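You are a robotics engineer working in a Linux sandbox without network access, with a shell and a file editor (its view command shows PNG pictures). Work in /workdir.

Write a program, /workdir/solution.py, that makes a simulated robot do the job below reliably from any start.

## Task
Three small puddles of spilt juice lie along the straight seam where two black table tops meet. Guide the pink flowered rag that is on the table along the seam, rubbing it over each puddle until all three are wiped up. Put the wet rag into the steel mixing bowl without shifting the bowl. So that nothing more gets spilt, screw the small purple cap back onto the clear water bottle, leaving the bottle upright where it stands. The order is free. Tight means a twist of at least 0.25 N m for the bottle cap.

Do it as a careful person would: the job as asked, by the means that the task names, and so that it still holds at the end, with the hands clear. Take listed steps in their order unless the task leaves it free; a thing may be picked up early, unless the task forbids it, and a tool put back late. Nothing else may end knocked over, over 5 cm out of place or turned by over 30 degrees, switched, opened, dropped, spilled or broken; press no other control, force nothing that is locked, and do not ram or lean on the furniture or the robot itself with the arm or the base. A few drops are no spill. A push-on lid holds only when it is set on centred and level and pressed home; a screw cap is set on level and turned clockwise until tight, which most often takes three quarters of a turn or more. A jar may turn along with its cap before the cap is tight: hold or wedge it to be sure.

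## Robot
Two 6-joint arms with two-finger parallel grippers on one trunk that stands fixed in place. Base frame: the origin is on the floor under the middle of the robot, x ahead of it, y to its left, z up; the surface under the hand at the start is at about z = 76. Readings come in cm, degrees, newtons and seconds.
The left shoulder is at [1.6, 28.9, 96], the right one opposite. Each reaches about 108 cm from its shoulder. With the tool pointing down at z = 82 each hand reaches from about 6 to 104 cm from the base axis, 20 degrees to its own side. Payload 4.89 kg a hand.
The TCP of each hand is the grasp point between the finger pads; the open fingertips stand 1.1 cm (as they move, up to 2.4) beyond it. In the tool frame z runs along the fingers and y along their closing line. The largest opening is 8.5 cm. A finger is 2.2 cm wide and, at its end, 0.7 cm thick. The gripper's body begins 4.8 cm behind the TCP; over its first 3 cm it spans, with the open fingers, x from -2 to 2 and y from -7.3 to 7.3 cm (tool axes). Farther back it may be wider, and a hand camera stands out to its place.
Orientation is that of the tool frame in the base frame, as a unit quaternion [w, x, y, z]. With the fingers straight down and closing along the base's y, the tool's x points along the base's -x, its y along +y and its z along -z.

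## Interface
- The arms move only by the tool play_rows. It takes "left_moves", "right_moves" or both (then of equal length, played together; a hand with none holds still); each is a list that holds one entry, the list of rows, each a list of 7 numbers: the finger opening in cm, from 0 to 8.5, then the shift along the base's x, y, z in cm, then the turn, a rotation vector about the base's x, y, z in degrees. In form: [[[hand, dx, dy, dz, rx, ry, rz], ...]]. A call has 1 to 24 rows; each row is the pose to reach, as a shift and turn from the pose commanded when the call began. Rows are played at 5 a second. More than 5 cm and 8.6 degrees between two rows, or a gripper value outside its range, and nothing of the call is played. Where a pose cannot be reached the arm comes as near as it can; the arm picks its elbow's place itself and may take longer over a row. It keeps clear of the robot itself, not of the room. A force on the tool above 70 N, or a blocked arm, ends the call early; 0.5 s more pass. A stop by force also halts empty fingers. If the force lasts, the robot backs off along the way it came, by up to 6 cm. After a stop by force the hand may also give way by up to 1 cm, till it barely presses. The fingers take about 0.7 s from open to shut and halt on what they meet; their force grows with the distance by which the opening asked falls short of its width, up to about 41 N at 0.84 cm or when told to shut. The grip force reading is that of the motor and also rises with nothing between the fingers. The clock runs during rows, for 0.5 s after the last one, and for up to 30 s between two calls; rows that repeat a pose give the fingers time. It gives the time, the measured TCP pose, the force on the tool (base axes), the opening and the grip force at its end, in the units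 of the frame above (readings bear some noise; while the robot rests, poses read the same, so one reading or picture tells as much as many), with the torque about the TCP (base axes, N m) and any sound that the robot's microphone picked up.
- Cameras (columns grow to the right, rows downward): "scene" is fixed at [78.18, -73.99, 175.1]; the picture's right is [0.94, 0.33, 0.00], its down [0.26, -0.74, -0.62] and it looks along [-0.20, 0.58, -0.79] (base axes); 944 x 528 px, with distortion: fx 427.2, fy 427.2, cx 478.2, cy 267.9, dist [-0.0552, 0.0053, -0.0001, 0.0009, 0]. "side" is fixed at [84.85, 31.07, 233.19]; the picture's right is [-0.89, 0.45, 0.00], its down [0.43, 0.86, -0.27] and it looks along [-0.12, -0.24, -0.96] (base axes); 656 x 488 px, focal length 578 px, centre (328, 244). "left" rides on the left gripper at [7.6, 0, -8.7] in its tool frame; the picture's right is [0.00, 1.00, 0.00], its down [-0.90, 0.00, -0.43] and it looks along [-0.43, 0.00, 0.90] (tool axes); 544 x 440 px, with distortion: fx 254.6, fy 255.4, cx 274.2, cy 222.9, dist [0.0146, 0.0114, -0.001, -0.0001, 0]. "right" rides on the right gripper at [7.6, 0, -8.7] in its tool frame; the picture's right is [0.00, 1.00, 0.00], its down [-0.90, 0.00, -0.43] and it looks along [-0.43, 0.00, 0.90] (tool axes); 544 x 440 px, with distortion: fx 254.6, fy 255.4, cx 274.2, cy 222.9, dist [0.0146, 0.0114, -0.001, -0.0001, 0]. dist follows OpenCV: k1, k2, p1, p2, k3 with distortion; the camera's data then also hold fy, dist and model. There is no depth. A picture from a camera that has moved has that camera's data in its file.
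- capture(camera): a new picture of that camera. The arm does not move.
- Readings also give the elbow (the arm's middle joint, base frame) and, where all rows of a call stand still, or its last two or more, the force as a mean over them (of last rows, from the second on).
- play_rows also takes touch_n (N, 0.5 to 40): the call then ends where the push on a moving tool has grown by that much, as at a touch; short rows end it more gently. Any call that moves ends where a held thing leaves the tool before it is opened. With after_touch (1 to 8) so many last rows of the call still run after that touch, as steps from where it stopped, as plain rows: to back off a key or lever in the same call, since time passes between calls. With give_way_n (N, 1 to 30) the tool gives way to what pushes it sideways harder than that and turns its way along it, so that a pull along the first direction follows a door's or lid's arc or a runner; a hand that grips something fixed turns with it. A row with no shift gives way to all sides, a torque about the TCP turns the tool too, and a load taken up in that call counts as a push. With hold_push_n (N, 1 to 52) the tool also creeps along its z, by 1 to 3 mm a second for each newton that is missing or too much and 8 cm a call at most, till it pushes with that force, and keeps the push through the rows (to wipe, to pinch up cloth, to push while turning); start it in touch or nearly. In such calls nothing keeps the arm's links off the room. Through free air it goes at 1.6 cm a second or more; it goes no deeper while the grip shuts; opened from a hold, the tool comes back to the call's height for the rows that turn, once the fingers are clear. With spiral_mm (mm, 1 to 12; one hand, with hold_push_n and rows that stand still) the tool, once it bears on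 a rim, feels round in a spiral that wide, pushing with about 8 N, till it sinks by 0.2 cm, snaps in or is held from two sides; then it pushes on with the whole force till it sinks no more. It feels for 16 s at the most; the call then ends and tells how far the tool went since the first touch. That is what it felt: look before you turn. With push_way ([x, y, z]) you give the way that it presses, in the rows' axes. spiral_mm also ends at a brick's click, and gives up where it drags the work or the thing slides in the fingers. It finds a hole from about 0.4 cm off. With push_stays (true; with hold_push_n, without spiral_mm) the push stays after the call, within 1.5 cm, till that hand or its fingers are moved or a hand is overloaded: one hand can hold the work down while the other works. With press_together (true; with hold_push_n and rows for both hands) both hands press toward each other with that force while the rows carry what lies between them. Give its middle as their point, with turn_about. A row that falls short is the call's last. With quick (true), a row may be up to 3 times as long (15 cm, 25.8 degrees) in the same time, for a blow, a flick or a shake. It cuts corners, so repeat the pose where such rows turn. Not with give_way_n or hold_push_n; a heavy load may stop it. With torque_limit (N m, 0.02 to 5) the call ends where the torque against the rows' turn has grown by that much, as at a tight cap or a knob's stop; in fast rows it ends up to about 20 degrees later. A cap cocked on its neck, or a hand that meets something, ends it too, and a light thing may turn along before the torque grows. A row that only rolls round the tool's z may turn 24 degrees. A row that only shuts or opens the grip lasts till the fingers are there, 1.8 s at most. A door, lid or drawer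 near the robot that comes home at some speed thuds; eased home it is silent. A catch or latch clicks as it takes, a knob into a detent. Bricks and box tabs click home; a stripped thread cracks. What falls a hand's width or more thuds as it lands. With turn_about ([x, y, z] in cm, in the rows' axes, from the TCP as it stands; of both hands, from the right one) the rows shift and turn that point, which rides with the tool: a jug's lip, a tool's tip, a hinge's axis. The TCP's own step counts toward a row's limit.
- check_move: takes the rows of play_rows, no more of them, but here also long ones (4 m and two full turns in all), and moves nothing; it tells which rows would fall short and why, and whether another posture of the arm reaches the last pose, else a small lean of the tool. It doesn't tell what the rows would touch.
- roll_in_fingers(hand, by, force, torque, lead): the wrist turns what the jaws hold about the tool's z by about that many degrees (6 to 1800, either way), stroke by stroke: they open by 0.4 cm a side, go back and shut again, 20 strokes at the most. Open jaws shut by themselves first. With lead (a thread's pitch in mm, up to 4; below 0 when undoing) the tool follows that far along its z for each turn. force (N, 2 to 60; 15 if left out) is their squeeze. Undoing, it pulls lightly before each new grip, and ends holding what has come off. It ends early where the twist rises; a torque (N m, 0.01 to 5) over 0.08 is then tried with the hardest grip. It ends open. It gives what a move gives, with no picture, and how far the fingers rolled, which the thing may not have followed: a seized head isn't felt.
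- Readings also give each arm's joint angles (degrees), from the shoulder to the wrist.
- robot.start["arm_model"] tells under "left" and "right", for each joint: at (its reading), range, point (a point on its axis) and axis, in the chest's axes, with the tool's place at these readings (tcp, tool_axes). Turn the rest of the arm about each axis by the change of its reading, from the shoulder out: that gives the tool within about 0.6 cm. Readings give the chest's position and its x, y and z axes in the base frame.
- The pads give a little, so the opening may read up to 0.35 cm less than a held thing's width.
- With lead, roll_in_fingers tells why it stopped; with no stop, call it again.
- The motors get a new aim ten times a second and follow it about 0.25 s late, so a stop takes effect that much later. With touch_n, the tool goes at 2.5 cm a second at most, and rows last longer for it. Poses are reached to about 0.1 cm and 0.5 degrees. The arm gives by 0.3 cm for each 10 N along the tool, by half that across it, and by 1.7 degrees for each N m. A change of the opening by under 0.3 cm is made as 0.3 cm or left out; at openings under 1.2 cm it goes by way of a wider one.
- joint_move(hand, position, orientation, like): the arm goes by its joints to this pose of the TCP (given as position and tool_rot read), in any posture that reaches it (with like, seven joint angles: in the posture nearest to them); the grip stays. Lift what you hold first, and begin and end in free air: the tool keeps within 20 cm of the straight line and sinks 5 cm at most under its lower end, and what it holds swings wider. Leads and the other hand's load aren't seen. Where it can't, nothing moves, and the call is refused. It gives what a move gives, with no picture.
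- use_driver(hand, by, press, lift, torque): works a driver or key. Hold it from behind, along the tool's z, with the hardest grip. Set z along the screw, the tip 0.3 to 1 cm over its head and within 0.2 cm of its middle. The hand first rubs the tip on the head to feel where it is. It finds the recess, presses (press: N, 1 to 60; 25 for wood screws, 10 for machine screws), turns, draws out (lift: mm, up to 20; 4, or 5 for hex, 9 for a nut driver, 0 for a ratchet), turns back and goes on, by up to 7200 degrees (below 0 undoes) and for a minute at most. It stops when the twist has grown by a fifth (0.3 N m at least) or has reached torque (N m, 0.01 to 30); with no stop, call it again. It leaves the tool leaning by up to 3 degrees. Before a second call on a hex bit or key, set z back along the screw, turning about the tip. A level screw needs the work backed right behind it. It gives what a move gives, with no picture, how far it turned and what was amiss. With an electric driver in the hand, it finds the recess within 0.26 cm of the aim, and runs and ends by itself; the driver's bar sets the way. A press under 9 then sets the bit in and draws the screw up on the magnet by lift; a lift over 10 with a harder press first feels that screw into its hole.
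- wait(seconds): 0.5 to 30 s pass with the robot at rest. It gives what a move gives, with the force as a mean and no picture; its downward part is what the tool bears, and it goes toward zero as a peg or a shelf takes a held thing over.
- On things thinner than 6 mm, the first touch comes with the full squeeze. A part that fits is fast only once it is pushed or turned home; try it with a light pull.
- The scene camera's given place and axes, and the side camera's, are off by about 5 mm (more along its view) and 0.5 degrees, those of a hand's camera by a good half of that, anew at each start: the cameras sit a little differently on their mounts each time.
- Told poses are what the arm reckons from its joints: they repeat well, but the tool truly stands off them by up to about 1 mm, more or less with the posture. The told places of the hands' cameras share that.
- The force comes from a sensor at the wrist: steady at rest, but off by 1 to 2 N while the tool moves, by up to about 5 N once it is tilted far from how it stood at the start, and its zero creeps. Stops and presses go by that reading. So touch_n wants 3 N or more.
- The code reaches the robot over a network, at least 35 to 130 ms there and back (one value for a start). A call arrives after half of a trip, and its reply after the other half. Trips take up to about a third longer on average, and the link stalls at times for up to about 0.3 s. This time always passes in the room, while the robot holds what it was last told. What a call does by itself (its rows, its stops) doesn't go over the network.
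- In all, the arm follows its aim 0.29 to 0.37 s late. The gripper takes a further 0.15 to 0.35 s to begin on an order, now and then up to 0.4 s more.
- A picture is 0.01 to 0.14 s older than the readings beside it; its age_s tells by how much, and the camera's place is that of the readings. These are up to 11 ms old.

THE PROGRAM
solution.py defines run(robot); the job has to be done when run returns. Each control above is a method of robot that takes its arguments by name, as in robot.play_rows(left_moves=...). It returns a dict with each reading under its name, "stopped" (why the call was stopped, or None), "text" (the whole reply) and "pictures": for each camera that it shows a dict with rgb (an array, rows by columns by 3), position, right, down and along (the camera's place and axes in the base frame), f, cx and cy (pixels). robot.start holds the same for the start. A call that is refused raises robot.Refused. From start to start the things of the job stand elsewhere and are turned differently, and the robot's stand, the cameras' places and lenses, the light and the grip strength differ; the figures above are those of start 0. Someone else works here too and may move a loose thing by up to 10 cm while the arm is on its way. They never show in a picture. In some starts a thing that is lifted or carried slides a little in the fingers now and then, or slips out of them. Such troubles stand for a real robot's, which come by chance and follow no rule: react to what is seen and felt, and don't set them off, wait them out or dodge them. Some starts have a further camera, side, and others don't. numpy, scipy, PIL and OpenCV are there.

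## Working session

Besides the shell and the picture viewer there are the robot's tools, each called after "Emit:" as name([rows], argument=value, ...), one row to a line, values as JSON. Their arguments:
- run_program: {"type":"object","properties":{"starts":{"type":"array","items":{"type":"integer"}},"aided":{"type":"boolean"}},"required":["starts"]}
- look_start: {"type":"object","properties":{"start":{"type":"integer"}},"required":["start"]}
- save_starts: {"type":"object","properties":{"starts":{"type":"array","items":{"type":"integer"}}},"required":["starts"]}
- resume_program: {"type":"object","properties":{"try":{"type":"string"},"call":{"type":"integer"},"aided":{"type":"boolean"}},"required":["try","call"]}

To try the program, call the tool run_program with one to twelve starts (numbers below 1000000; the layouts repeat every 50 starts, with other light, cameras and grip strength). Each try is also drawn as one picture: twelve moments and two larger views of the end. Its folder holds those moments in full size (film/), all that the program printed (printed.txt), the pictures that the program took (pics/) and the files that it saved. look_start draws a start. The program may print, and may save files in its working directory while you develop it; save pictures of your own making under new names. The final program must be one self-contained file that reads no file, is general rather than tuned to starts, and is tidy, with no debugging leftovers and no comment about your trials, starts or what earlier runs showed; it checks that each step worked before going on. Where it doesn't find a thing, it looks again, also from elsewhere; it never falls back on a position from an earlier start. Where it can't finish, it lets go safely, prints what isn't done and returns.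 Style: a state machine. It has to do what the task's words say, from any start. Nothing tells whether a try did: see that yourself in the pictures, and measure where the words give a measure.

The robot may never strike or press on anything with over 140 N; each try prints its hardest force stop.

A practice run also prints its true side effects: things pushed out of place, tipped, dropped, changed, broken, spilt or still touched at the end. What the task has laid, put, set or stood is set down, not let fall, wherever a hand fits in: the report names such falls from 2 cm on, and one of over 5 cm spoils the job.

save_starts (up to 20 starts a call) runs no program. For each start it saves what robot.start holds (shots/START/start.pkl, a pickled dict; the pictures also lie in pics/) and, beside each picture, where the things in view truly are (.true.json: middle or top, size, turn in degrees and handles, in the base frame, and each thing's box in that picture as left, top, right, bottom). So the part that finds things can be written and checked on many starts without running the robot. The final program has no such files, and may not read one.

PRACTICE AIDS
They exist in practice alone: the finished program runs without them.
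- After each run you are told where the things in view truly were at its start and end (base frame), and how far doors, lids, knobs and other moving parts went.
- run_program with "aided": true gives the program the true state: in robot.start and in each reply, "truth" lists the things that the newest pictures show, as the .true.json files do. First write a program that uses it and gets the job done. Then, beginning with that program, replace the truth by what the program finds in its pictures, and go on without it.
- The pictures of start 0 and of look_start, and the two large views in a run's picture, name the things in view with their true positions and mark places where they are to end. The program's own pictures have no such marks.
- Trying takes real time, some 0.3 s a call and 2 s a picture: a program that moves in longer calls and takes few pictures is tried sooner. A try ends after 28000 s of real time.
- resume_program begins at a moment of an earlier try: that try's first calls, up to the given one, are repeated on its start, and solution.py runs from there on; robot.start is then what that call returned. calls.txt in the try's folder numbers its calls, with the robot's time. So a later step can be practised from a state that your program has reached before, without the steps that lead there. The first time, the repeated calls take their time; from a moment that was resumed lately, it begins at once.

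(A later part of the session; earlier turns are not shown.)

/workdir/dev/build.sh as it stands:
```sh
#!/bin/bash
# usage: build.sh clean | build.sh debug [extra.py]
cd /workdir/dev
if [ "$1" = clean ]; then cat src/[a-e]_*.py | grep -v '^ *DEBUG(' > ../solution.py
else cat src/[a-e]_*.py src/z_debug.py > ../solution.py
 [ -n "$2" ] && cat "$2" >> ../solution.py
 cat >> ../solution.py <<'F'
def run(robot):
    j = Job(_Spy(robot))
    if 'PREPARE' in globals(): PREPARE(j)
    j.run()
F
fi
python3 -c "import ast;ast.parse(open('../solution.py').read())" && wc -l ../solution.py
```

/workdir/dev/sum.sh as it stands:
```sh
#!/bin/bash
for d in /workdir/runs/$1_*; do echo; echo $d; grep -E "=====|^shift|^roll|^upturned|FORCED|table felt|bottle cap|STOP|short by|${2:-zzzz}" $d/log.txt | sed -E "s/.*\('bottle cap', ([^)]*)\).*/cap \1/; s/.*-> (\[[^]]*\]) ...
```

View /workdir/runs/039_start40/film.png

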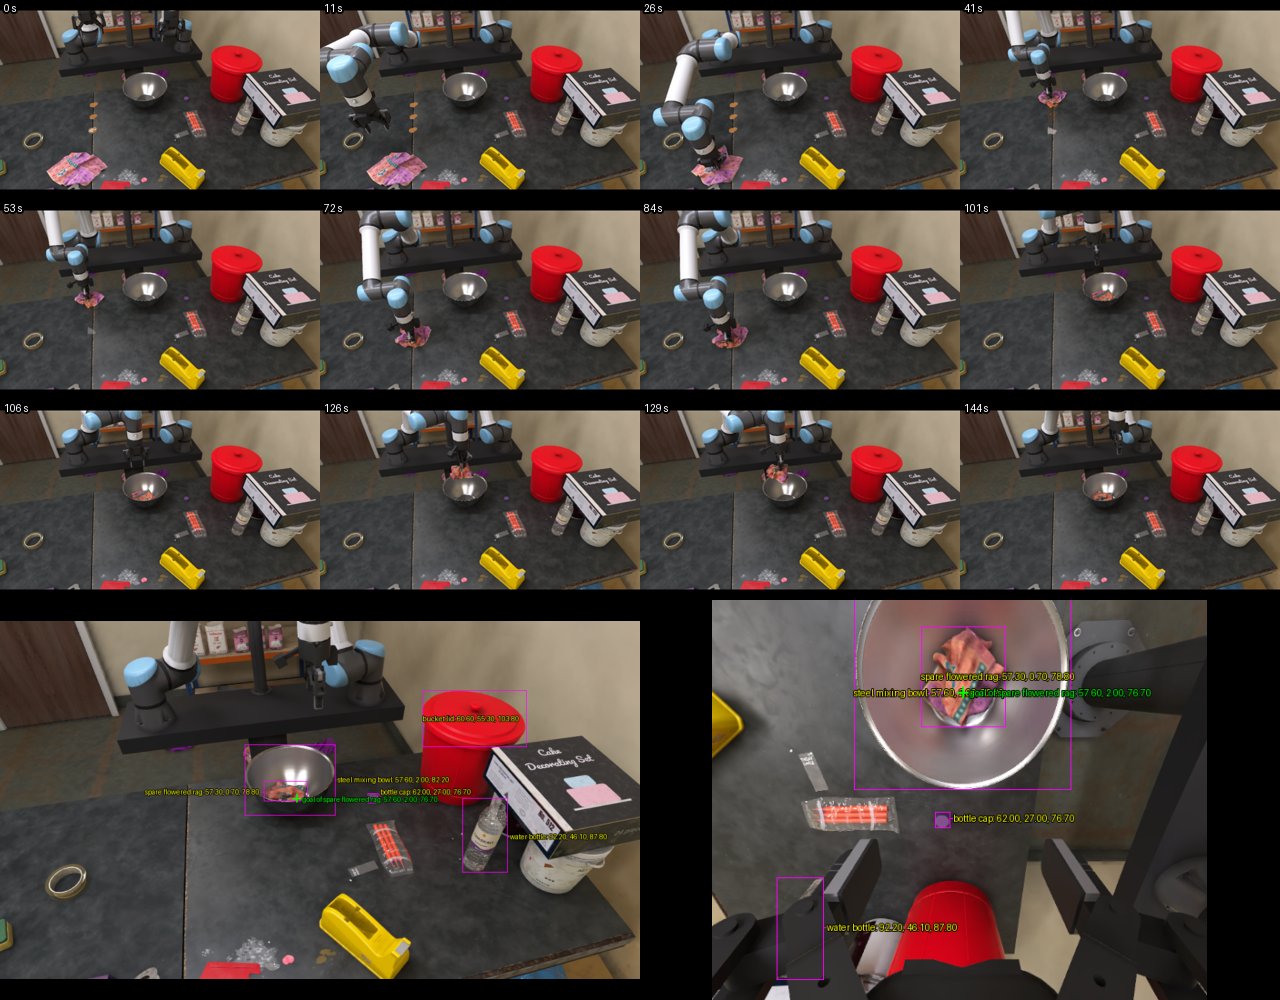

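```bash
cd /workdir/dev; ./build.sh debug
```

```text
1429 ../solution.py
```

Emit:
run_program(starts=[50,51,52,53,54,55,56,57,58,59,60,61], aided=true)

```text
start 50: the program ran to its end; ended at 294 s after 185 calls; force stops 0; side effects: none; picture: runs/040_start50/film.png
truly, at the start (base frame, cm): spare flowered rag middle [91.3, -47.1, 76.7], its own corners [[92.7, -32.9, 76.1], [85.5, -47.9, 76.2], [89.2, -60.9, 76.2], [94.5, -45.6, 78.5]], 41% lying open; steel mixing bowl middle [60.2, -11.1, 82.2], turned -50.0 degrees; water bottle middle [87.2, 36.1, 87.8], turned 38.0 degrees; bucket lid middle [55.6, 45.3, 103.8], turned 90.0 degrees; bottle cap middle [57.0, 17.0, 76.7], turned 90.0 degrees; red bucket middle [55.6, 45.3, 88.8], turned 90.0 degrees; birthday candle pack middle [76.7, 15.8, 76.9], turned 90.0 degrees
truly, at the end (base frame, cm): spare flowered rag middle [60.3, -11.1, 78.9], its own corners [[56.2, -15.5, 76.9], [58.0, -19.4, 79.7], [62.0, -10.2, 76.5], [61.6, -7.0, 76.5]], 15% lying open; steel mixing bowl middle [60.2, -11.1, 82.2], turned -50.0 degrees; water bottle middle [87.4, 36.0, 87.8], turned 40.0 degrees; bucket lid middle [55.6, 45.3, 103.8], turned 90.0 degrees; red bucket middle [55.6, 45.3, 88.8], turned 90.0 degrees; birthday candle pack middle [76.7, 15.8, 76.9], turned 90.0 degrees; torn wrapper middle [82.1, 6.3, 76.0], its own corners [[84.1, 2.7, 76.0], [82.9, 10.4, 76.0], [80.1, 10.0, 76.1], [81.3, 2.3, 76.0]], 100% lying open
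truly, parts that move: carton lid turns from 0 (shut) to 115 (open) degrees: -0 at the start, -0 to -0 on the way, -0 at the end; glaze pail handle turns from 0 (shut) to 236 (open) degrees: -0 at the start, -0 to -0 on the way, -0 at the end
After 260 degrees the cap withstands a twist of 0.33 N m.
The job is done.

start 51: the program ran to its end; ended at 289 s after 173 calls; force stops 0; side effects: none; picture: runs/040_start51/film.png
truly, at the start (base frame, cm): spare flowered rag middle [91.3, -42.1, 76.7], its own corners [[92.7, -27.9, 76.1], [85.5, -42.9, 76.2], [89.2, -55.9, 76.2], [94.5, -40.6, 78.5]], 41% lying open; steel mixing bowl middle [63.9, -5.5, 82.2], turned -90.0 degrees; water bottle middle [87.2, 41.1, 87.8], turned 38.0 degrees; bucket lid middle [55.6, 50.3, 103.8], turned 90.0 degrees
truly, at the end (base frame, cm): spare flowered rag middle [63.3, -5.6, 78.8], its own corners [[59.0, -9.3, 77.3], [59.5, -11.8, 79.0], [63.6, -7.2, 76.4], [64.4, -1.0, 76.5]], 16% lying open; steel mixing bowl middle [63.9, -5.5, 82.2], turned -90.0 degrees; water bottle middle [87.2, 41.0, 87.8], turned 39.0 degrees; bucket lid middle [55.6, 50.3, 103.8], turned 90.0 degrees; torn wrapper middle [82.1, 11.3, 76.0], its own corners [[84.1, 7.7, 76.0], [82.9, 15.4, 76.0], [80.1, 15.0, 76.1], [81.3, 7.3, 76.0]], 100% lying open; birthday candle pack middle [76.7, 20.8, 76.9], turned 90.0 degrees; red bucket middle [55.6, 50.3, 88.8], turned 90.0 degrees
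truly, parts that move: carton lid turns from 0 (shut) to 115 (open) degrees: -0 at the start, -0 to -0 on the way, -0 at the end; glaze pail handle turns from 0 (shut) to 236 (open) degrees: -0 at the start, -0 to -0 on the way, -0 at the end
After 263 degrees the cap withstands a twist of 0.33 N m.
The job is done.

start 52: the program ran to its end; ended at 385 s after 306 calls; force stops 0; side effects: bottle/cap tipped; picture: runs/040_start52/film.png
truly, at the start (base frame, cm): spare flowered rag middle [91.3, -42.1, 76.7], its own corners [[92.7, -27.9, 76.1], [85.5, -42.9, 76.2], [89.2, -55.9, 76.2], [94.5, -40.6, 78.5]], 41% lying open; steel mixing bowl middle [63.2, -7.7, 82.2], turned 13.0 degrees; water bottle middle [87.2, 41.1, 87.8], turned 38.0 degrees; bucket lid middle [55.6, 50.3, 103.8], turned 90.0 degrees
truly, at the end (base frame, cm): spare flowered rag middle [63.2, -7.5, 78.6], its own corners [[60.8, -13.0, 76.5], [62.0, -13.2, 76.5], [66.5, -7.2, 76.5], [63.1, -2.2, 76.7]], 15% lying open; steel mixing bowl middle [63.2, -7.7, 82.2], turned 13.0 degrees; water bottle middle [87.2, 41.1, 87.8], turned 38.0 degrees; bucket lid middle [55.6, 50.3, 103.8], turned 90.0 degrees; torn wrapper middle [82.1, 11.3, 76.0], its own corners [[84.1, 7.7, 76.0], [82.9, 15.4, 76.0], [80.1, 15.0, 76.1], [81.3, 7.3, 76.0]], 100% lying open; red bucket middle [55.6, 50.3, 88.8], turned 90.0 degrees; birthday candle pack middle [76.7, 20.8, 76.9], turned 90.0 degrees
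truly, parts that move: carton lid turns from 0 (shut) to 115 (open) degrees: -0 at the start, -0 to -0 on the way, -0 at the end
Something slipped out of the fingers at SHIFT_CAP; looking for it.
Something slipped out of the fingers at AIM_CAP; looking for it.
Something like the cap lies where no hand can get at it.
Something like the cap lies where no hand can get at it.
Something like the cap lies where no hand can get at it.
Something like the cap lies where no hand can get at it.
Something like the cap lies where no hand can get at it.
Giving up at FIND_CAP: the cap can't be found.
Not done: the cap is not screwed tight onto the bottle.

start 53: the program ran to its end; ended at 281 s after 161 calls; force stops 0; side effects: none; picture: runs/040_start53/film.png
truly, at the start (base frame, cm): spare flowered rag middle [86.3, -47.1, 76.7], its own corners [[87.7, -32.9, 76.1], [80.5, -47.9, 76.2], [84.2, -60.9, 76.2], [89.5, -45.6, 78.5]], 41% lying open; steel mixing bowl middle [54.4, -11.8, 82.2], turned 122.0 degrees; water bottle middle [82.2, 36.1, 87.8], turned 38.0 degrees; bucket lid middle [50.6, 45.3, 103.8], turned 90.0 degrees; bottle cap middle [52.0, 17.0, 76.7], turned 90.0 degrees; red bucket middle [50.6, 45.3, 88.8], turned 90.0 degrees; birthday candle pack middle [71.7, 15.8, 76.9], turned 90.0 degrees
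truly, at the end (base frame, cm): spare flowered rag middle [53.4, -12.2, 78.8], its own corners [[51.8, -19.5, 79.2], [49.9, -15.5, 76.4], [53.4, -13.7, 76.4], [53.7, -7.1, 76.5]], 16% lying open; steel mixing bowl middle [54.4, -11.8, 82.2], turned 122.0 degrees; water bottle middle [82.2, 35.9, 87.8], turned 41.0 degrees; bucket lid middle [50.6, 45.3, 103.8], turned 90.0 degrees; red bucket middle [50.6, 45.3, 88.8], turned 90.0 degrees; torn wrapper middle [77.1, 6.3, 76.0], its own corners [[79.1, 2.7, 76.0], [77.9, 10.4, 76.0], [75.1, 10.0, 76.1], [76.3, 2.3, 76.0]], 100% lying open; birthday candle pack middle [71.7, 15.8, 76.9], turned 90.0 degrees
truly, parts that move: carton lid turns from 0 (shut) to 115 (open) degrees: -0 at the start, -0 to -0 on the way, -0 at the end
After 260 degrees the cap withstands a twist of 0.33 N m.
The job is done.

start 54: the program ran to its end; ended at 270 s after 160 calls; force stops 0; side effects: none; picture: runs/040_start54/film.png
truly, at the start (base frame, cm): spare flowered rag middle [91.3, -42.1, 76.7], its own corners [[92.7, -27.9, 76.1], [85.5, -42.9, 76.2], [89.2, -55.9, 76.2], [94.5, -40.6, 78.5]], 41% lying open; steel mixing bowl middle [70.5, -10.7, 82.2], turned -95.0 degrees; water bottle middle [87.2, 41.1, 87.8], turned 38.0 degrees; bucket lid middle [55.6, 50.3, 103.8], turned 90.0 degrees
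truly, at the end (base frame, cm): spare flowered rag middle [70.4, -10.3, 78.9], its own corners [[71.4, -15.9, 76.5], [68.6, -18.3, 80.0], [72.8, -9.2, 76.5], [69.9, -5.1, 77.8]], 17% lying open; steel mixing bowl middle [70.5, -10.7, 82.2], turned -95.0 degrees; water bottle middle [87.4, 40.9, 87.8], turned 38.0 degrees; bucket lid middle [55.6, 50.3, 103.8], turned 90.0 degrees; torn wrapper middle [82.1, 11.3, 76.0], its own corners [[84.1, 7.7, 76.0], [82.9, 15.4, 76.0], [80.1, 15.0, 76.1], [81.3, 7.3, 76.0]], 100% lying open; red bucket middle [55.6, 50.3, 88.8], turned 90.0 degrees; birthday candle pack middle [76.7, 20.8, 76.9], turned 90.0 degrees
truly, parts that move: carton lid turns from 0 (shut) to 115 (open) degrees: -0 at the start, -0 to -0 on the way, -0 at the end
Something slipped out of the fingers at SHIFT_CAP; looking for it.
After 260 degrees the cap withstands a twist of 0.33 N m.
The job is done.

start 55: the program ran to its end; ended at 403 s after 263 calls; force stops 0; side effects: none; picture: runs/040_start55/film.png
truly, at the start (base frame, cm): spare flowered rag middle [91.3, -42.1, 76.7], its own corners [[92.7, -27.9, 76.1], [85.5, -42.9, 76.2], [89.2, -55.9, 76.2], [94.5, -40.6, 78.5]], 41% lying open; steel mixing bowl middle [65.4, -11.6, 82.2], turned 72.0 degrees; water bottle middle [87.2, 41.1, 87.8], turned 38.0 degrees; bottle cap middle [57.0, 22.0, 76.7], turned 90.0 degrees; bucket lid middle [55.6, 50.3, 103.8], turned 90.0 degrees; birthday candle pack middle [76.7, 20.8, 76.9], turned 90.0 degrees
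truly, at the end (base frame, cm): spare flowered rag middle [65.9, -11.3, 78.8], its own corners [[64.2, -15.8, 76.5], [62.4, -16.7, 76.9], [68.8, -8.0, 77.5], [65.7, -6.0, 77.5]], 16% lying open; steel mixing bowl middle [65.4, -11.6, 82.2], turned 72.0 degrees; water bottle middle [87.4, 41.0, 87.8], turned 38.0 degrees; bucket lid middle [55.6, 50.3, 103.8], turned 90.0 degrees; torn wrapper middle [82.1, 11.3, 76.0], its own corners [[84.1, 7.7, 76.0], [82.9, 15.4, 76.0], [80.1, 15.0, 76.1], [81.3, 7.3, 76.0]], 100% lying open; red bucket middle [55.6, 50.3, 88.8], turned 90.0 degrees; birthday candle pack middle [76.7, 20.8, 76.9], turned 90.0 degrees; rear old tape scrap middle [94.5, 4.4, 79.0], turned 34.0 degrees
truly, parts that move: carton lid turns from 0 (shut) to 115 (open) degrees: -0 at the start, -0 to -0 on the way, -0 at the end
After 262 degrees the cap withstands a twist of 0.33 N m.
The job is done.

start 56: the program ran to its end; ended at 272 s after 150 calls; force stops 0; side effects: none; picture: runs/040_start56/film.png
truly, at the start (base frame, cm): spare flowered rag middle [96.3, -42.1, 76.7], its own corners [[97.7, -27.9, 76.1], [90.5, -42.9, 76.2], [94.2, -55.9, 76.2], [99.5, -40.6, 78.5]], 41% lying open; steel mixing bowl middle [66.6, 0.6, 82.2], turned -171.0 degrees; water bottle middle [92.2, 41.1, 87.8], turned 38.0 degrees; bucket lid middle [60.6, 50.3, 103.8], turned 90.0 degrees; bottle cap middle [62.0, 22.0, 76.7], turned 90.0 degrees; red bucket middle [60.6, 50.3, 88.8], turned 90.0 degrees
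truly, at the end (base frame, cm): spare flowered rag middle [66.0, -0.4, 78.8], its own corners [[62.6, -6.7, 79.5], [65.1, -9.5, 81.8], [69.8, 0.2, 76.5], [67.8, 6.2, 77.9]], 15% lying open; steel mixing bowl middle [66.6, 0.6, 82.2], turned -171.0 degrees; water bottle middle [92.1, 41.1, 87.8], turned 38.0 degrees; bucket lid middle [60.6, 50.3, 103.8], turned 90.0 degrees; birthday candle pack middle [81.7, 20.8, 76.9], turned 90.0 degrees; torn wrapper middle [87.1, 11.3, 76.0], its own corners [[89.1, 7.7, 76.0], [87.9, 15.4, 76.0], [85.1, 15.0, 76.1], [86.3, 7.3, 76.0]], 100% lying open; bottle cap middle [92.1, 41.1, 99.2], turned -99.0 degrees; red bucket middle [60.6, 50.3, 88.8], turned 90.0 degrees
truly, parts that move: carton lid turns from 0 (shut) to 115 (open) degrees: -0 at the start, -0 to -0 on the way, -0 at the end
After 261 degrees the cap withstands a twist of 0.33 N m.
The job is done.

start 57: the program ran to its end; ended at 274 s after 164 calls; force stops 0; side effects: none; picture: runs/040_start57/film.png
truly, at the start (base frame, cm): spare flowered rag middle [91.3, -37.1, 76.7], its own corners [[92.7, -22.9, 76.1], [85.5, -37.9, 76.2], [89.2, -50.9, 76.2], [94.5, -35.6, 78.5]], 41% lying open; steel mixing bowl middle [57.1, -3.9, 82.2], turned -158.0 degrees; water bottle middle [87.2, 46.1, 87.8], turned 38.0 degrees; bottle cap middle [57.0, 27.0, 76.7], turned 90.0 degrees; bucket lid middle [55.6, 55.3, 103.8], turned 90.0 degrees; birthday candle pack middle [76.7, 25.8, 76.9], turned 90.0 degrees
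truly, at the end (base frame, cm): spare flowered rag middle [56.1, -2.8, 79.1], its own corners [[55.8, -9.1, 76.5], [56.4, -9.7, 76.4], [57.1, -3.6, 76.4], [56.0, 5.0, 80.8]], 16% lying open; steel mixing bowl middle [57.1, -3.9, 82.2], turned -158.0 degrees; water bottle middle [87.3, 46.0, 87.8], turned 39.0 degrees; bucket lid middle [55.6, 55.3, 103.8], turned 90.0 degrees; red bucket middle [55.6, 55.3, 88.8], turned 90.0 degrees
truly, parts that move: carton lid turns from 0 (shut) to 115 (open) degrees: -0 at the start, -0 to -0 on the way, -0 at the end; glaze pail handle turns from 0 (shut) to 236 (open) degrees: -0 at the start, -0 to -0 on the way, -0 at the end
After 259 degrees the cap withstands a twist of 0.33 N m.
The job is done.

start 58: the program ran to its end; ended at 264 s after 157 calls; force stops 0; side effects: none; picture: runs/040_start58/film.png
truly, at the start (base frame, cm): spare flowered rag middle [96.3, -37.1, 76.7], its own corners [[97.7, -22.9, 76.1], [90.5, -37.9, 76.2], [94.2, -50.9, 76.2], [99.5, -35.6, 78.5]], 41% lying open; steel mixing bowl middle [64.7, 0.1, 82.2], turned 142.0 degrees; water bottle middle [92.2, 46.1, 87.8], turned 38.0 degrees; bucket lid middle [60.6, 55.3, 103.8], turned 90.0 degrees; bottle cap middle [62.0, 27.0, 76.7], turned 90.0 degrees
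truly, at the end (base frame, cm): spare flowered rag middle [64.4, 1.3, 79.0], its own corners [[61.8, -4.9, 76.7], [61.3, -2.5, 76.4], [67.2, -0.2, 76.5], [64.6, 7.9, 79.5]], 15% lying open; steel mixing bowl middle [64.7, 0.1, 82.2], turned 142.0 degrees; water bottle middle [92.4, 46.0, 87.8], turned 38.0 degrees; bucket lid middle [60.6, 55.3, 103.8], turned 90.0 degrees; birthday candle pack middle [81.7, 25.8, 76.9], turned 90.0 degrees; torn wrapper middle [87.1, 16.3, 76.0], its own corners [[89.1, 12.7, 76.0], [87.9, 20.4, 76.0], [85.1, 20.0, 76.1], [86.3, 12.3, 76.0]], 100% lying open
truly, parts that move: carton lid turns from 0 (shut) to 115 (open) degrees: -0 at the start, -0 to -0 on the way, -0 at the end
After 261 degrees the cap withstands a twist of 0.33 N m.
The job is done.

start 59: the program ran to its end; ended at 268 s after 152 calls; force stops 0; side effects: none; picture: runs/040_start59/film.png
truly, at the start (base frame, cm): spare flowered rag middle [96.3, -37.1, 76.7], its own corners [[97.7, -22.9, 76.1], [90.5, -37.9, 76.2], [94.2, -50.9, 76.2], [99.5, -35.6, 78.5]], 41% lying open; steel mixing bowl middle [61.9, -0.2, 82.2], turned 40.0 degrees; water bottle middle [92.2, 46.1, 87.8], turned 38.0 degrees; bucket lid middle [60.6, 55.3, 103.8], turned 90.0 degrees; bottle cap middle [62.0, 27.0, 76.7], turned 90.0 degrees
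truly, at the end (base frame, cm): spare flowered rag middle [60.3, 1.6, 79.0], its own corners [[56.5, -1.8, 76.4], [59.7, -5.6, 76.5], [62.6, 3.5, 76.5], [60.9, 6.7, 78.2]], 15% lying open; steel mixing bowl middle [61.9, -0.2, 82.2], turned 40.0 degrees; water bottle middle [92.0, 46.0, 87.8], turned 39.0 degrees; bucket lid middle [60.6, 55.3, 103.8], turned 90.0 degrees; birthday candle pack middle [81.7, 25.8, 76.9], turned 90.0 degrees
truly, parts that move: carton lid turns from 0 (shut) to 115 (open) degrees: -0 at the start, -0 to -0 on the way, -0 at the end; glaze pail handle turns from 0 (shut) to 236 (open) degrees: -0 at the start, -0 to -0 on the way, -0 at the end
After 259 degrees the cap withstands a twist of 0.33 N m.
The job is done.

start 60: the program ran to its end; ended at 259 s after 155 calls; force stops 0; side effects: none; picture: runs/040_start60/film.png
truly, at the start (base frame, cm): spare flowered rag middle [96.3, -47.1, 76.7], its own corners [[97.7, -32.9, 76.1], [90.5, -47.9, 76.2], [94.2, -60.9, 76.2], [99.5, -45.6, 78.5]], 41% lying open; steel mixing bowl middle [66.6, -8.8, 82.2], turned -178.0 degrees; water bottle middle [92.2, 36.1, 87.8], turned 38.0 degrees; bucket lid middle [60.6, 45.3, 103.8], turned 90.0 degrees; red bucket middle [60.6, 45.3, 88.8], turned 90.0 degrees; bottle cap middle [62.0, 17.0, 76.7], turned 90.0 degrees
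truly, at the end (base frame, cm): spare flowered rag middle [66.9, -9.0, 78.6], its own corners [[66.3, -14.9, 77.1], [64.7, -16.7, 79.3], [68.3, -8.3, 76.4], [68.6, -1.1, 79.4]], 15% lying open; steel mixing bowl middle [66.6, -8.8, 82.2], turned -178.0 degrees; water bottle middle [92.3, 36.1, 87.8], turned 39.0 degrees; bucket lid middle [60.6, 45.3, 103.8], turned 90.0 degrees; birthday candle pack middle [81.7, 15.8, 76.9], turned 90.0 degrees; torn wrapper middle [87.1, 6.3, 76.0], its own corners [[89.1, 2.7, 76.0], [87.9, 10.4, 76.0], [85.1, 10.0, 76.1], [86.3, 2.3, 76.0]], 100% lying open; red bucket middle [60.6, 45.3, 88.8], turned 90.0 degrees
truly, parts that move: carton lid turns from 0 (shut) to 115 (open) degrees: -0 at the start, -0 to -0 on the way, -0 at the end
After 260 degrees the cap withstands a twist of 0.33 N m.
The job is done.

start 61: the program ran to its end; ended at 266 s after 157 calls; force stops 0; side effects: none; picture: runs/040_start61/film.png
truly, at the start (base frame, cm): spare flowered rag middle [91.3, -47.1, 76.7], its own corners [[92.7, -32.9, 76.1], [85.5, -47.9, 76.2], [89.2, -60.9, 76.2], [94.5, -45.6, 78.5]], 41% lying open; steel mixing bowl middle [50.3, -14.3, 82.2], turned 163.0 degrees; water bottle middle [87.2, 36.1, 87.8], turned 38.0 degrees; bucket lid middle [55.6, 45.3, 103.8], turned 90.0 degrees; bottle cap middle [57.0, 17.0, 76.7], turned 90.0 degrees; red bucket middle [55.6, 45.3, 88.8], turned 90.0 degrees; birthday candle pack middle [76.7, 15.8, 76.9], turned 90.0 degrees
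truly, at the end (base frame, cm): spare flowered rag middle [50.5, -14.1, 78.6], its own corners [[49.2, -19.7, 76.6], [48.2, -21.3, 78.4], [53.6, -12.2, 76.5], [51.2, -7.8, 77.9]], 13% lying open; steel mixing bowl middle [50.3, -14.3, 82.2], turned 163.0 degrees; water bottle middle [87.5, 35.9, 87.8], turned 36.0 degrees; bucket lid middle [55.6, 45.3, 103.8], turned 90.0 degrees; red bucket middle [55.6, 45.3, 88.8], turned 90.0 degrees
truly, parts that move: carton lid turns from 0 (shut) to 115 (open) degrees: -0 at the start, -0 to -0 on the way, -0 at the end
After 263 degrees the cap withstands a twist of 0.33 N m.
The job is done.
```

```bash
cd /workdir/dev; ls ../runs | tail -14; for s in 52 54 55; do echo; echo == $s; grep -E "=====|^shift|^roll|^upturned|table felt|^held|^peck|^lifted|^twist|juice left|^cap seen|STOP.*held" ../runs/040_start$s/log.txt | sed -E "s/.*-> (\[[^]]*\]).*STOP (.{60}).*/STOP \1 \2/" | cut -c1-130 | tr '\n' '|' | sed 's/=====/\n/g'; done
```

```text
039_start40
039_start41
040_start50
040_start51
040_start52
040_start53
040_start54
040_start55
040_start56
040_start57
040_start58
040_start59
040_start60
040_start61

== 52

 survey|
 find_bottle|
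 find_cap|
 shift_cap|cap seen [57.556 21.872] [array([56.82 , 21.725])]|upturned [3.22 3.22] 0.01|cap seen [56.82  21.725] [array([56.984, 21.634])]|upturned [3.05 3.6 ] -0.0|shift right [56.984 21.634] -0.0 [47. 13.] 0|table felt -0.03999999999999204|STOP [47.02, 12.99, 81.99] stopped in row 5 (right hand): the held thing left the tool;|
 find_bottle|
 find_cap|
 shift_cap|cap seen [50.852 15.344] [array([50.414, 15.23 ])]|upturned [3.15 3.25] 0.01|cap seen [50.414 15.23 ] [array([50.51 , 15.183])]|upturned [3.05 3.6 ] 0.01|shift right [50.51  15.183] -0.0 [47. 13.] 0|table felt -0.03999999999999204|
 take_cap|cap seen [47. 13.] [array([46.937, 12.976])]|upturned [3.12 3.2 ] 0.0|cap seen [46.937 12.976] [array([46.876, 13.083])]|upturned [2.9  3.35] 0.03|table felt -0.01999999999999602|
 aim_cap|STOP [60.73, 21.23, 107.99] stopped in row 5 (left hand): the held thing left the tool; |
 find_bottle|
 find_cap|
 shift_cap|
 find_cap|
 shift_cap|
 find_cap|
 shift_cap|
 find_cap|
 shift_cap|
 find_cap|
 shift_cap|
 find_cap|
 find_rag|
 take_rag|
 wipe|
 check_seam|juice left 0.0|
 stow_rag|
 check_bowl|
== 54

 survey|
 find_bottle|
 find_cap|
 shift_cap|cap seen [57.535 21.616] [array([57.372, 21.967])]|upturned [3.2  3.29] -0.01|cap seen [57.372 21.967] [array([57.349, 21.924])]|upturned [3.05 3.6 ] -0.0|shift right [57.349 21.924] -0.0 [53. 11.] 0|table felt -0.009999999999990905|STOP [53.01, 10.97, 82.04] stopped in row 4 (right hand): the held thing left the tool;|
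 find_bottle|
 find_cap|
 take_cap|cap seen [53.547 11.113] [array([52.739, 11.255])]|upturned [3.2  3.15] -0.01|cap seen [52.739 11.255] [array([52.766, 11.269])]|upturned [2.99 3.45] 0.02|table felt 0.01999999999999602|
 aim_cap|held [0.084 0.174 2.92 ] [0.157 0.071 2.853] [0.006 0.    2.45 ]|
 seat_cap|held [0.042 0.105 3.026] [0.157 0.071 2.853] [0.006 0.    2.45 ]|peck [-0.02  0.07] [ 0.009  0.058 -0.76 ] True|
 start_thread|
 run_down|twist 30 0.11 False 219.61372780461284|
 run_down|twist 30 0.11 True 250.75959320138844|
 tighten|twist 61 0.33 True 259.60972950758406|
 check_cap|
 find_rag|
 take_rag|
 wipe|
 check_seam|juice left 0.0|
 stow_rag|
 check_bowl|
== 55

 survey|
 find_bottle|
 find_cap|
 shift_cap|cap seen [57.424 22.012] [array([57.03, 21.97])]|upturned [3.2  3.25] 0.01|cap seen [57.03 21.97] [array([57.128, 21.883])]|upturned [3.45 3.  ] -0.0|shift right [57.128 21.883] -0.0 [55. 11.] 0|table felt 0.030000000000001137|
 take_cap|cap seen [55. 11.] [array([54.686, 10.985])]|upturned [3.15 3.1 ] 0.0|cap seen [54.686 10.985] [array([54.815, 11.058])]|upturned [3.08 3.54] 0.01|table felt -0.009999999999990905|
 aim_cap|held [ 0.117 -0.188  2.452] [-0.029 -0.086  2.398] [0.009 0.    2.44 ]|
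 seat_cap|held [ 0.073 -0.213  2.475] [ 0.117 -0.188  2.452] [0.154 0.    2.495]|peck [-0.02  0.07] [-0.063  0.099 -0.045] True|held [ 0.069 -0.192  2.47 ] [ 0.117 -0.188  2.452] [0.154 0.    2.495]|peck [0.   0.04] [ 0.017  0.009 -0.045] True|held [ 0.078 -0.2    2.46 ] [ 0.117 -0.188  2.452] [0.154 0.    2.495]|peck [0.01 0.11] [-0.033  0.109 -0.045] True|held [ 0.045 -0.205  2.471] [ 0.117 -0.188  2.452] [0.154 0.    2.495]|peck [-0.06 -0.  ] [-0.023  0.019 -0.035] True|held [ 0.071 -0.212  2.519] [ 0.117 -0.188  2.452] [0.154 0.    2.495]|peck [0.05 0.11] [ 0.036  0.078 -0.015] True|held [ 0.053 -0.204  2.456] [ 0.117 -0.188  2.452] [0.154 0.    2.495]|peck [0.   0.19] [ 0.053  0.211 -0.035] True|held [ 0.108 -0.179  2.437] [ 0.117 -0.188  2.452] [0.154 0.    2.495]|peck [-0.05  0.2 ] [-0.016  0.252 -0.045] True|held [ 0.074 -0.215  2.481] [ 0.117 -0.188  2.452] [0.154 0.    2.495]|peck [-0.04 -0.07] [-0.064 -0.082 -0.025] True|held [ 0.061 -0.19   2.494] [ 0.117 -0.188  2.452] [0.154 0.    2.495]|peck [-0.05  0.18] [-0.055  0.157 -0.015] True|held [ 0.049 -0.176  2.468] [ 0.117 -0.188  2.452] [0.154 0.    2.495]|peck [-0.11  0.02] [-0.046  0.032 -0.045] True|held [ 0.047 -0.218  2.474] [ 0.117 -0.188  2.452] [0.154 0.    2.495]|peck [ 0.03 -0.08] [ 0.074 -0.048 -0.025] True|held [ 0.075 -0.202  2.453] [ 0.117 -0.188  2.452] [0.154 0.    2.495]|peck [-0.12  0.01] [-0.123  0.022 -0.025] True|held [ 0.087 -0.198  2.48 ] [ 0.117 -0.188  2.452] [0.154 0.    2.495]|peck [0.05 0.14] [ 0.007  0.142 -0.035] True|held [ 0.047 -0.181  2.476] [ 0.117 -0.188  2.452] [0.154 0.    2.495]|peck [ 0.01 -0.1 ] [ 0.067 -0.101 -0.054] True|held [ 0.06  -0.219  2.471] [ 0.117 -0.188  2.452] [0.154 0.    2.495]|peck [-0.11  0.21] [-0.132  0.163 -0.035] True|held [ 0.055 -0.205  2.525] [ 0.117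 -0.188  2.452] [0.154 0.    2.495]|peck [0.1  0.12] [ 0.108  0.103 -0.015] True|held [ 0.047 -0.194  2.49 ] [ 0.117 -0.188  2.452] [0.154 0.    2.495]|peck [-0.02 -0.08] [ 0.027 -0.041 -0.014] True|held [ 0.044 -0.189  2.48 ] [ 0.117 -0.188  2.452] [0.154 0.    2.495]|peck [-0.02 -0.15] [ 0.006 -0.162 -0.815] True|
 start_thread|
 run_down|twist 30 0.11 False 219.7986342384905|
 run_down|twist 30 0.11 True 253.25182214169092|
 tighten|twist 61 0.33 True 261.69560836253623|
 check_cap|
 find_rag|
 take_rag|
 wipe|
 check_seam|juice left 0.0|
 stow_rag|
 check_bowl|
```

View /workdir/runs/040_start52/film.png

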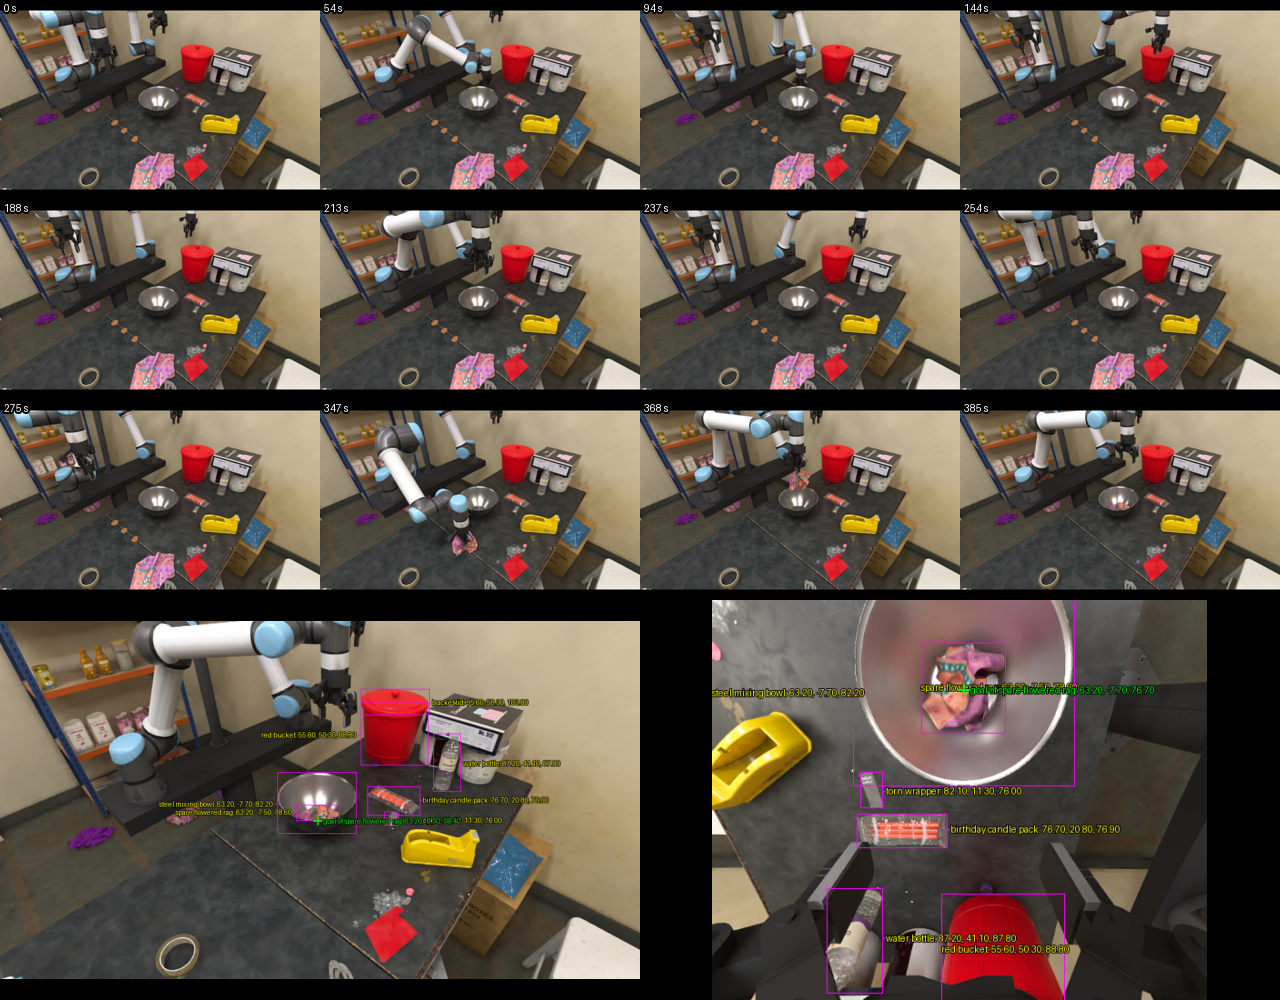

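```bash
cd /workdir/dev; for s in 52 54; do echo == $s; awk '/^shift right/{c++} c==1' ../runs/040_start$s/log.txt | head -16 | sed -E "s/\('spare[^)]*\) ?//; s/\('steel[^)]*\) ?//; s/\('water[^)]*\) ?//" | cut -c1-290; done; echo; awk '/===== take_cap/{c++} c==1' ../runs/040_start52/log.txt | sed -n '14,45p' | sed -E "s/\('spare[^)]*\) ?//; s/\('steel[^)]*\) ?//; s/\('water[^)]*\) ?//" | cut -c1-290
```

```text
== 52
shift right [56.984 21.634] -0.0 [47. 13.] 0
[19] 22.8 r 4x[5.2, 0.12, -0.11, -3.0, 0.0, 0.34, 0.0] {'touch_n': 6} -> [56.93, 21.62, 81.04] yaw -0.0 lean [0.3, 0.0] F [-0.1, -0.4, 0.3] T [0.05, -0.01, 0.01] w 5.21 g 0.0 
[20] 24.6 r 5x[5.2, 0.05, 0.01, -2.24, 0.0, 0.0, 0.0] {'touch_n': 3} -> [56.92, 21.64, 78.76] yaw -0.0 lean [0.3, 0.0] F [0.0, -0.3, 0.1] T [0.03, 0.02, 0.0] w 5.21 g 0.0 
[21] 26.5 r 10x[5.2, 0.06, -0.01, -1.91, 0.0, 0.0, 0.0] {'touch_n': 3} -> [57.06, 21.63, 78.01] yaw -0.0 lean [0.3, 0.0] F [0.2, -0.3, 1.4] T [0.01, 0.02, 0.03] w 5.24 g 0.2 STOP stopped in row 7 (right hand): the force on the tool changed by as much as was asked; the commanded pose now l
table felt -0.03999999999999204
[22] 27.5 r 1x[5.2, 0.0, 0.0, 0.42, 0.0, 0.0, 0.0]  -> [57.02, 21.63, 78.41] yaw -0.0 lean [0.3, 0.0] F [-0.1, 0.1, -0.1] T [-0.04, 0.01, -0.01] w 5.24 g 0.1 
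[23] 29.7 r 4x[0.0, 0.0, 0.0, 0.0, 0.0, 0.0, 0.0]  -> [57.02, 21.65, 78.43] yaw 0.0 lean [-0.1, 0.1] F [-0.4, -0.6, -0.6] T [0.08, -0.06, 0.0] w 3.13 g 27.1 
routes [3.0]
[24] 30.9 r 2x[0.0, 0.0, 0.0, 3.57, 0.0, 0.0, 0.0]  -> [57.01, 21.63, 81.99] yaw 0.0 lean [-0.1, 0.1] F [-0.1, -0.7, -0.8] T [0.09, 0.0, 0.0] w 3.13 g 27.1 
[25] 32.6 r 5x[0.0, -10.01, -8.63, 0.01, -0.11, -0.11, 0.0]  -> [47.02, 12.99, 81.99] yaw -0.0 lean [0.1, 0.2] F [0.5, 0.1, -0.2] T [-0.03, 0.08, 0.02] w 0.0 g 21.6 STOP stopped in row 5 (right hand): the held thing left the tool; the commanded pose is now the measured one
===== find_bottle
[27] 37.6 r 4x[5.2, 0.0, 0.0, 0.0, 0.0, 0.0, 0.0]  -> [47.02, 13.0, 82.01] yaw 0.0 lean [-0.1, 0.1] F [0.3, 0.3, -0.6] T [-0.06, 0.04, 0.01] w 5.24 g 0.1 
[28] 39.4 r 5x[5.2, 0.0, 0.0, 20.99, 0.0, 0.0, 0.0]  -> [46.97, 12.96, 103.01] yaw -0.0 lean [0.0, 0.1] F [-0.3, -0.3, -0.5] T [0.03, -0.03, 0.0] w 5.24 g 0.2 
[29] capture left ('bottle cap', [50.5, 15.5, 76.7], 114.0, 0)
[30] capture scene ('bottle cap', [50.5, 15.5, 76.7], 114.0, 0)
[31] capture side ('bottle cap', [50.5, 15.5, 76.7], 114.0, 0)
== 54
shift right [57.349 21.924] -0.0 [53. 11.] 0
[18] 21.8 r 3x[5.2, -0.06, 0.04, -2.97, 0.0, 0.0, 0.0] {'touch_n': 6} -> [57.46, 21.9, 81.08] yaw -0.0 lean [0.0, 0.0] F [0.0, 0.6, 0.4] T [-0.08, -0.02, 0.01] w 5.24 g 0.2 
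[19] 23.5 r 5x[5.2, -0.11, 0.02, -2.28, 0.0, 0.0, 0.0] {'touch_n': 3} -> [57.32, 21.95, 78.71] yaw -0.0 lean [0.0, 0.0] F [-0.4, 0.5, -0.5] T [-0.07, -0.06, 0.01] w 5.24 g 0.0 
[20] 25.3 r 10x[5.2, 0.03, -0.03, -1.86, 0.0, 0.0, 0.0] {'touch_n': 3} -> [57.32, 21.96, 78.04] yaw -0.0 lean [0.0, 0.0] F [0.1, -0.1, 1.2] T [0.02, -0.01, -0.02] w 5.24 g 0.0 STOP stopped in row 6 (right hand): the force on the tool changed by as much as was asked; the commanded pose now 
table felt -0.009999999999990905
[21] 26.2 r 1x[5.2, 0.0, 0.0, 0.42, 0.0, 0.0, 0.0]  -> [57.31, 21.96, 78.46] yaw -0.0 lean [0.0, 0.0] F [-0.3, 0.0, 0.0] T [0.02, -0.06, -0.01] w 5.24 g 0.0 
[22] 28.1 r 4x[0.0, 0.0, 0.0, 0.0, 0.0, 0.0, 0.0]  -> [57.31, 21.96, 78.47] yaw -0.0 lean [0.0, 0.0] F [-0.5, -0.1, 0.3] T [0.03, -0.1, -0.01] w 3.12 g 39.1 
routes [3.0]
[23] 29.2 r 2x[0.0, 0.0, 0.0, 3.53, 0.0, 0.0, 0.0]  -> [57.3, 21.97, 81.93] yaw -0.0 lean [0.0, 0.0] F [0.6, 0.3, 0.1] T [-0.06, 0.07, -0.03] w 3.12 g 39.6 
[24] 30.8 r 4x[0.0, -4.3, -10.97, 0.07, 0.0, 0.0, 0.0]  -> [53.01, 10.97, 82.04] yaw -0.0 lean [0.1, 0.1] F [-0.4, -0.1, 0.4] T [0.03, -0.05, -0.02] w 0.0 g 31.8 STOP stopped in row 4 (right hand): the held thing left the tool; the commanded pose is now the measured one
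===== find_bottle
[26] 35.7 r 4x[5.2, 0.0, 0.0, 0.0, 0.0, 0.0, 0.0]  -> [53.01, 10.98, 82.05] yaw -0.0 lean [0.0, 0.0] F [-0.1, 0.1, 0.6] T [0.0, -0.01, -0.01] w 5.2 g 0.1 
[27] 37.4 r 5x[5.2, 0.0, 0.0, 20.95, 0.0, 0.0, 0.0]  -> [52.95, 10.95, 102.98] yaw -0.0 lean [0.0, 0.0] F [0.1, 0.6, -0.7] T [-0.08, 0.0, 0.0] w 5.2 g 0.1 
[28] capture left ('bottle cap', [53.0, 11.3, 76.7], 66.0, 0)
[29] capture scene ('bottle cap', [53.0, 11.3, 76.7], 66.0, 0)
[30] capture side ('bottle cap', [53.0, 11.3, 76.7], 66.0, 0)

cap seen [46.937 12.976] [array([46.876, 13.083])]
upturned [2.9  3.35] 0.03
[63] 82.2 l 4x[5.2, -0.18, 0.09, -3.0, -0.34, 0.23, -0.23] {'touch_n': 6} -> [46.87, 13.12, 81.08] yaw 0.3 lean [-0.1, -0.1] F [0.0, -0.3, 0.6] T [0.04, 0.0, 0.01] w 5.24 g 0.0 
[64] 84.0 l 5x[5.2, 0.01, -0.04, -2.28, 0.0, 0.0, 0.0] {'touch_n': 3} -> [46.9, 13.05, 78.75] yaw 0.3 lean [-0.2, -0.1] F [0.5, -0.3, 0.1] T [0.05, 0.06, 0.02] w 5.24 g 0.1 
[65] 85.8 l 10x[5.2, -0.02, 0.03, -1.9, 0.0, 0.0, 0.0] {'touch_n': 3} -> [46.89, 13.05, 78.03] yaw 0.3 lean [-0.1, -0.0] F [0.6, 0.3, 1.5] T [-0.03, 0.04, 0.0] w 5.24 g 0.3 STOP stopped in row 6 (left hand): the force on the tool changed by as much as was asked; the commanded pose now li
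table felt -0.01999999999999602
[66] 86.8 l 1x[5.2, 0.0, 0.0, 0.42, 0.0, 0.0, 0.0]  -> [46.89, 13.08, 78.46] yaw 0.3 lean [-0.1, -0.1] F [0.0, 0.4, -0.1] T [-0.04, 0.0, 0.0] w 5.24 g 0.1 
[67] 89.0 l 4x[0.0, 0.0, 0.0, 0.0, 0.0, 0.0, 0.0]  -> [46.89, 13.08, 78.46] yaw 0.2 lean [-0.2, -0.1] F [0.2, 0.0, 0.2] T [0.01, 0.03, 0.0] w 3.13 g 26.5 
[68] 91.0 l 4x[4.2, 0.0, 0.0, 0.0, 0.0, 0.0, 0.0]  -> [46.89, 13.08, 78.46] yaw 0.2 lean [-0.1, -0.1] F [0.1, 0.2, 0.2] T [-0.02, 0.03, 0.0] w 4.19 g 0.0 
[69] 94.2 l 12x[4.2, -0.01, -0.0, 0.0, 0.18, -0.0, 89.77]  -> [46.88, 13.08, 78.46] yaw 89.9 lean [0.1, -0.2] F [-0.4, -0.2, -0.1] T [0.03, -0.04, -0.01] w 4.19 g 0.0 
[70] 96.3 l 4x[0.0, 0.0, 0.0, 0.0, 0.0, 0.0, 0.0]  -> [46.88, 13.08, 78.47] yaw 89.9 lean [0.1, -0.2] F [-0.4, 0.0, 0.0] T [0.0, -0.05, -0.01] w 3.04 g 27.0 
[71] capture left ('bottle cap', [46.9, 13.0, 76.7], 114.0, 0)
[72] 98.0 l 3x[0.0, 0.0, 0.0, 4.0, 0.0, 0.0, 0.0]  -> [46.84, 13.07, 82.45] yaw 89.9 lean [0.1, -0.2] F [0.5, -0.5, 0.5] T [0.08, 0.08, -0.03] w 3.04 g 26.5 
===== aim_cap
routes [1.9, 3.0]
[73] 100.4 l 8x[0.0, 0.0, 0.0, 25.55, 0.0, 0.0, 0.0]  -> [46.83, 13.06, 107.99] yaw 89.9 lean [-0.0, -0.2] F [-0.1, -0.2, 0.2] T [0.04, 0.0, -0.01] w 3.04 g 26.6 
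[74] 102.1 l 14x[0.0, 40.67, 23.94, 0.01, 0.16, -0.0, 0.08]  -> [60.73, 21.23, 107.99] yaw 89.8 lean [0.2, -0.0] F [-0.3, -0.2, 0.5] T [0.03, -0.04, 0.0] w 0.0 g 21.9 STOP stopped in row 5 (left hand): the held thing left the tool; the commanded pose is now the measured one heard: thud
===== find_bottle
[76] 107.1 l 4x[5.2, 0.0, 0.0, 0.0, 0.0, 0.0, 0.0]  -> [60.72, 21.24, 107.98] yaw 89.8 lean [0.2, -0.0] F [-0.3, -0.1, 0.5] T [0.03, -0.04, 0.0] w 5.24 g 0.1 
[77] capture left ('bottle cap', [57.2, 37.8, 76.7], -142.0, 180)
[78] capture scene ('bottle cap', [57.2, 37.8, 76.7], -142.0, 180)
[79] capture side ('bottle cap', [57.2, 37.8, 76.7], -142.0, 180)
routes [3.0]
[80] 110.4 l 7x[5.2, 26.86, 6.89, 4.02, -0.34, -1.81, 0.16]  -> [87.62, 28.1, 111.99] yaw 89.8 lean [1.8, -0.5] F [-0.6, 0.4, 0.3] T [-0.05, -0.07, 0.01] w 5.24 g 0.0 
[81] capture left 
bottle [87.582 42.126] [87.5 41. ]
wears cap 0.08000000000000002
===== find_cap
[82] capture left 
[83] capture right 
[84] capture scene 
[85] capture side 
```

```bash
cd /workdir/runs; echo "starts with shift:"; grep -l "^shift " 0[23]*/log.txt 040*/log.txt | wc -l; echo; grep -H "held thing left" */log.txt | sed -E 's/\/log.txt:\[([0-9]+)\] ([0-9.]+) (.) ([^ ]+ [^]]*\]).*-> (\[[^]]*\]).* w ([0-9.]+) g ([0-9.]+).*row ([0-9]+).*/ \1 t=\2 \3 \4 \5 w\6 g\7 row\8/' | cut -c1-200; echo; grep -l "slipped" */printed.txt
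```

```text
starts with shift:
61

012_start2 97 t=166.3 l 8x[1.5, 0.0, 0.0, 0.0, 0.0, 0.0, 0.0] [87.29, 41.08, 102.34] w1.57 g0.1 row6
012_start8 120 t=195.1 l 3x[1.5, 0.0, 0.0, 0.6, 0.0, 0.0, 0.0] [92.16, 45.96, 102.44] w1.25 g0.0 row3
015_start11 123 t=188.6 l 3x[1.5, 0.01, -0.07, 0.66, 0.12, -0.23, 0.0] [87.04, 36.08, 102.69] w1.2 g0.1 row3
015_start18 142 t=224.6 l 6x[1.5, 0.0, 0.0, 0.0, 0.52, -0.7, -0.0] [87.08, 46.09, 102.33] w1.51 g0.0 row6
015_start31 47 t=67.5 l 14x[0.0, 38.98, 25.55, -0.02, -3.13, -5.56, 44.92] [66.14, 15.16, 108.0] w0.0 g20.5 row5
015_start31 121 t=183.3 l 6x[1.5, 0.0, 0.0, 0.0, 0.14, -1.19, -0.0] [92.16, 36.1, 102.51] w1.51 g0.0 row6
015_start31 163 t=254.0 l 6x[1.5, 0.0, 0.0, 0.0, 0.59, -2.19, -0.0] [92.2, 36.12, 102.32] w1.29 g0.1 row6
015_start38 136 t=198.9 l 3x[1.5, -0.03, 0.01, 0.65, -0.04, 0.16, -0.0] [87.06, 46.19, 102.73] w1.48 g0.1 row3
015_start8 157 t=200.8 l 2x[1.5, -0.06, 0.02, 0.52, -0.36, 0.75, -0.0] [91.97, 46.02, 102.82] w1.35 g0.1 row2
016_start31 16 t=195.7 l 6x[1.5, 0.0, 0.0, 0.0, 0.02, -1.17, -0.0] [92.15, 36.04, 102.51] w1.57 g0.1 row6
023_start31 46 t=65.3 l 8x[0.0, 0.0, 0.0, 25.54, 0.0, 0.0, 0.0] [53.55, 6.79, 102.53] w0.0 g20.2 row7
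030_start6 110 t=173.5 r 2x[0.0, 0.0, 0.0, 3.51, 0.0, 0.0, 0.0] [50.27, -20.7, 82.02] w0.0 g28.8 row2
030_start6 183 t=274.6 r 14x[0.0, 0.01, -0.0, -3.44, 0.0, 0.0, 0.0] [50.21, -22.47, 79.14] w0.0 g29.8 row7
031_start6 160 t=253.7 r 1x[0.0, 0.04, -0.04, -1.35, -0.14, -0.16, -0.02] [49.51, -16.09, 80.69] w0.0 g30.8 row1
040_start52 25 t=32.6 r 5x[0.0, -10.01, -8.63, 0.01, -0.11, -0.11, 0.0] [47.02, 12.99, 81.99] w0.0 g21.6 row5
040_start52 74 t=102.1 l 14x[0.0, 40.67, 23.94, 0.01, 0.16, -0.0, 0.08] [60.73, 21.23, 107.99] w0.0 g21.9 row5
040_start54 24 t=30.8 r 4x[0.0, -4.3, -10.97, 0.07, 0.0, 0.0, 0.0] [53.01, 10.97, 82.04] w0.0 g31.8 row4

015_start31/printed.txt
023_start31/printed.txt
027_start20/printed.txt
027_start22/printed.txt
030_start6/printed.txt
031_start6/printed.txt
033_start16/printed.txt
033_start36/printed.txt
033_start37/printed.txt
033_start39/printed.txt
033_start40/printed.txt
033_start41/printed.txt
034_start16/printed.txt
034_start39/printed.txt
034_start40/printed.txt
036_start42/printed.txt
036_start44/printed.txt
036_start45/printed.txt
036_start46/printed.txt
036_start48/printed.txt
037_start42/printed.txt
037_start44/printed.txt
037_start46/printed.txt
037_start48/printed.txt
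039_start40/printed.txt
039_start41/printed.txt
040_start52/printed.txt
040_start54/printed.txt
```

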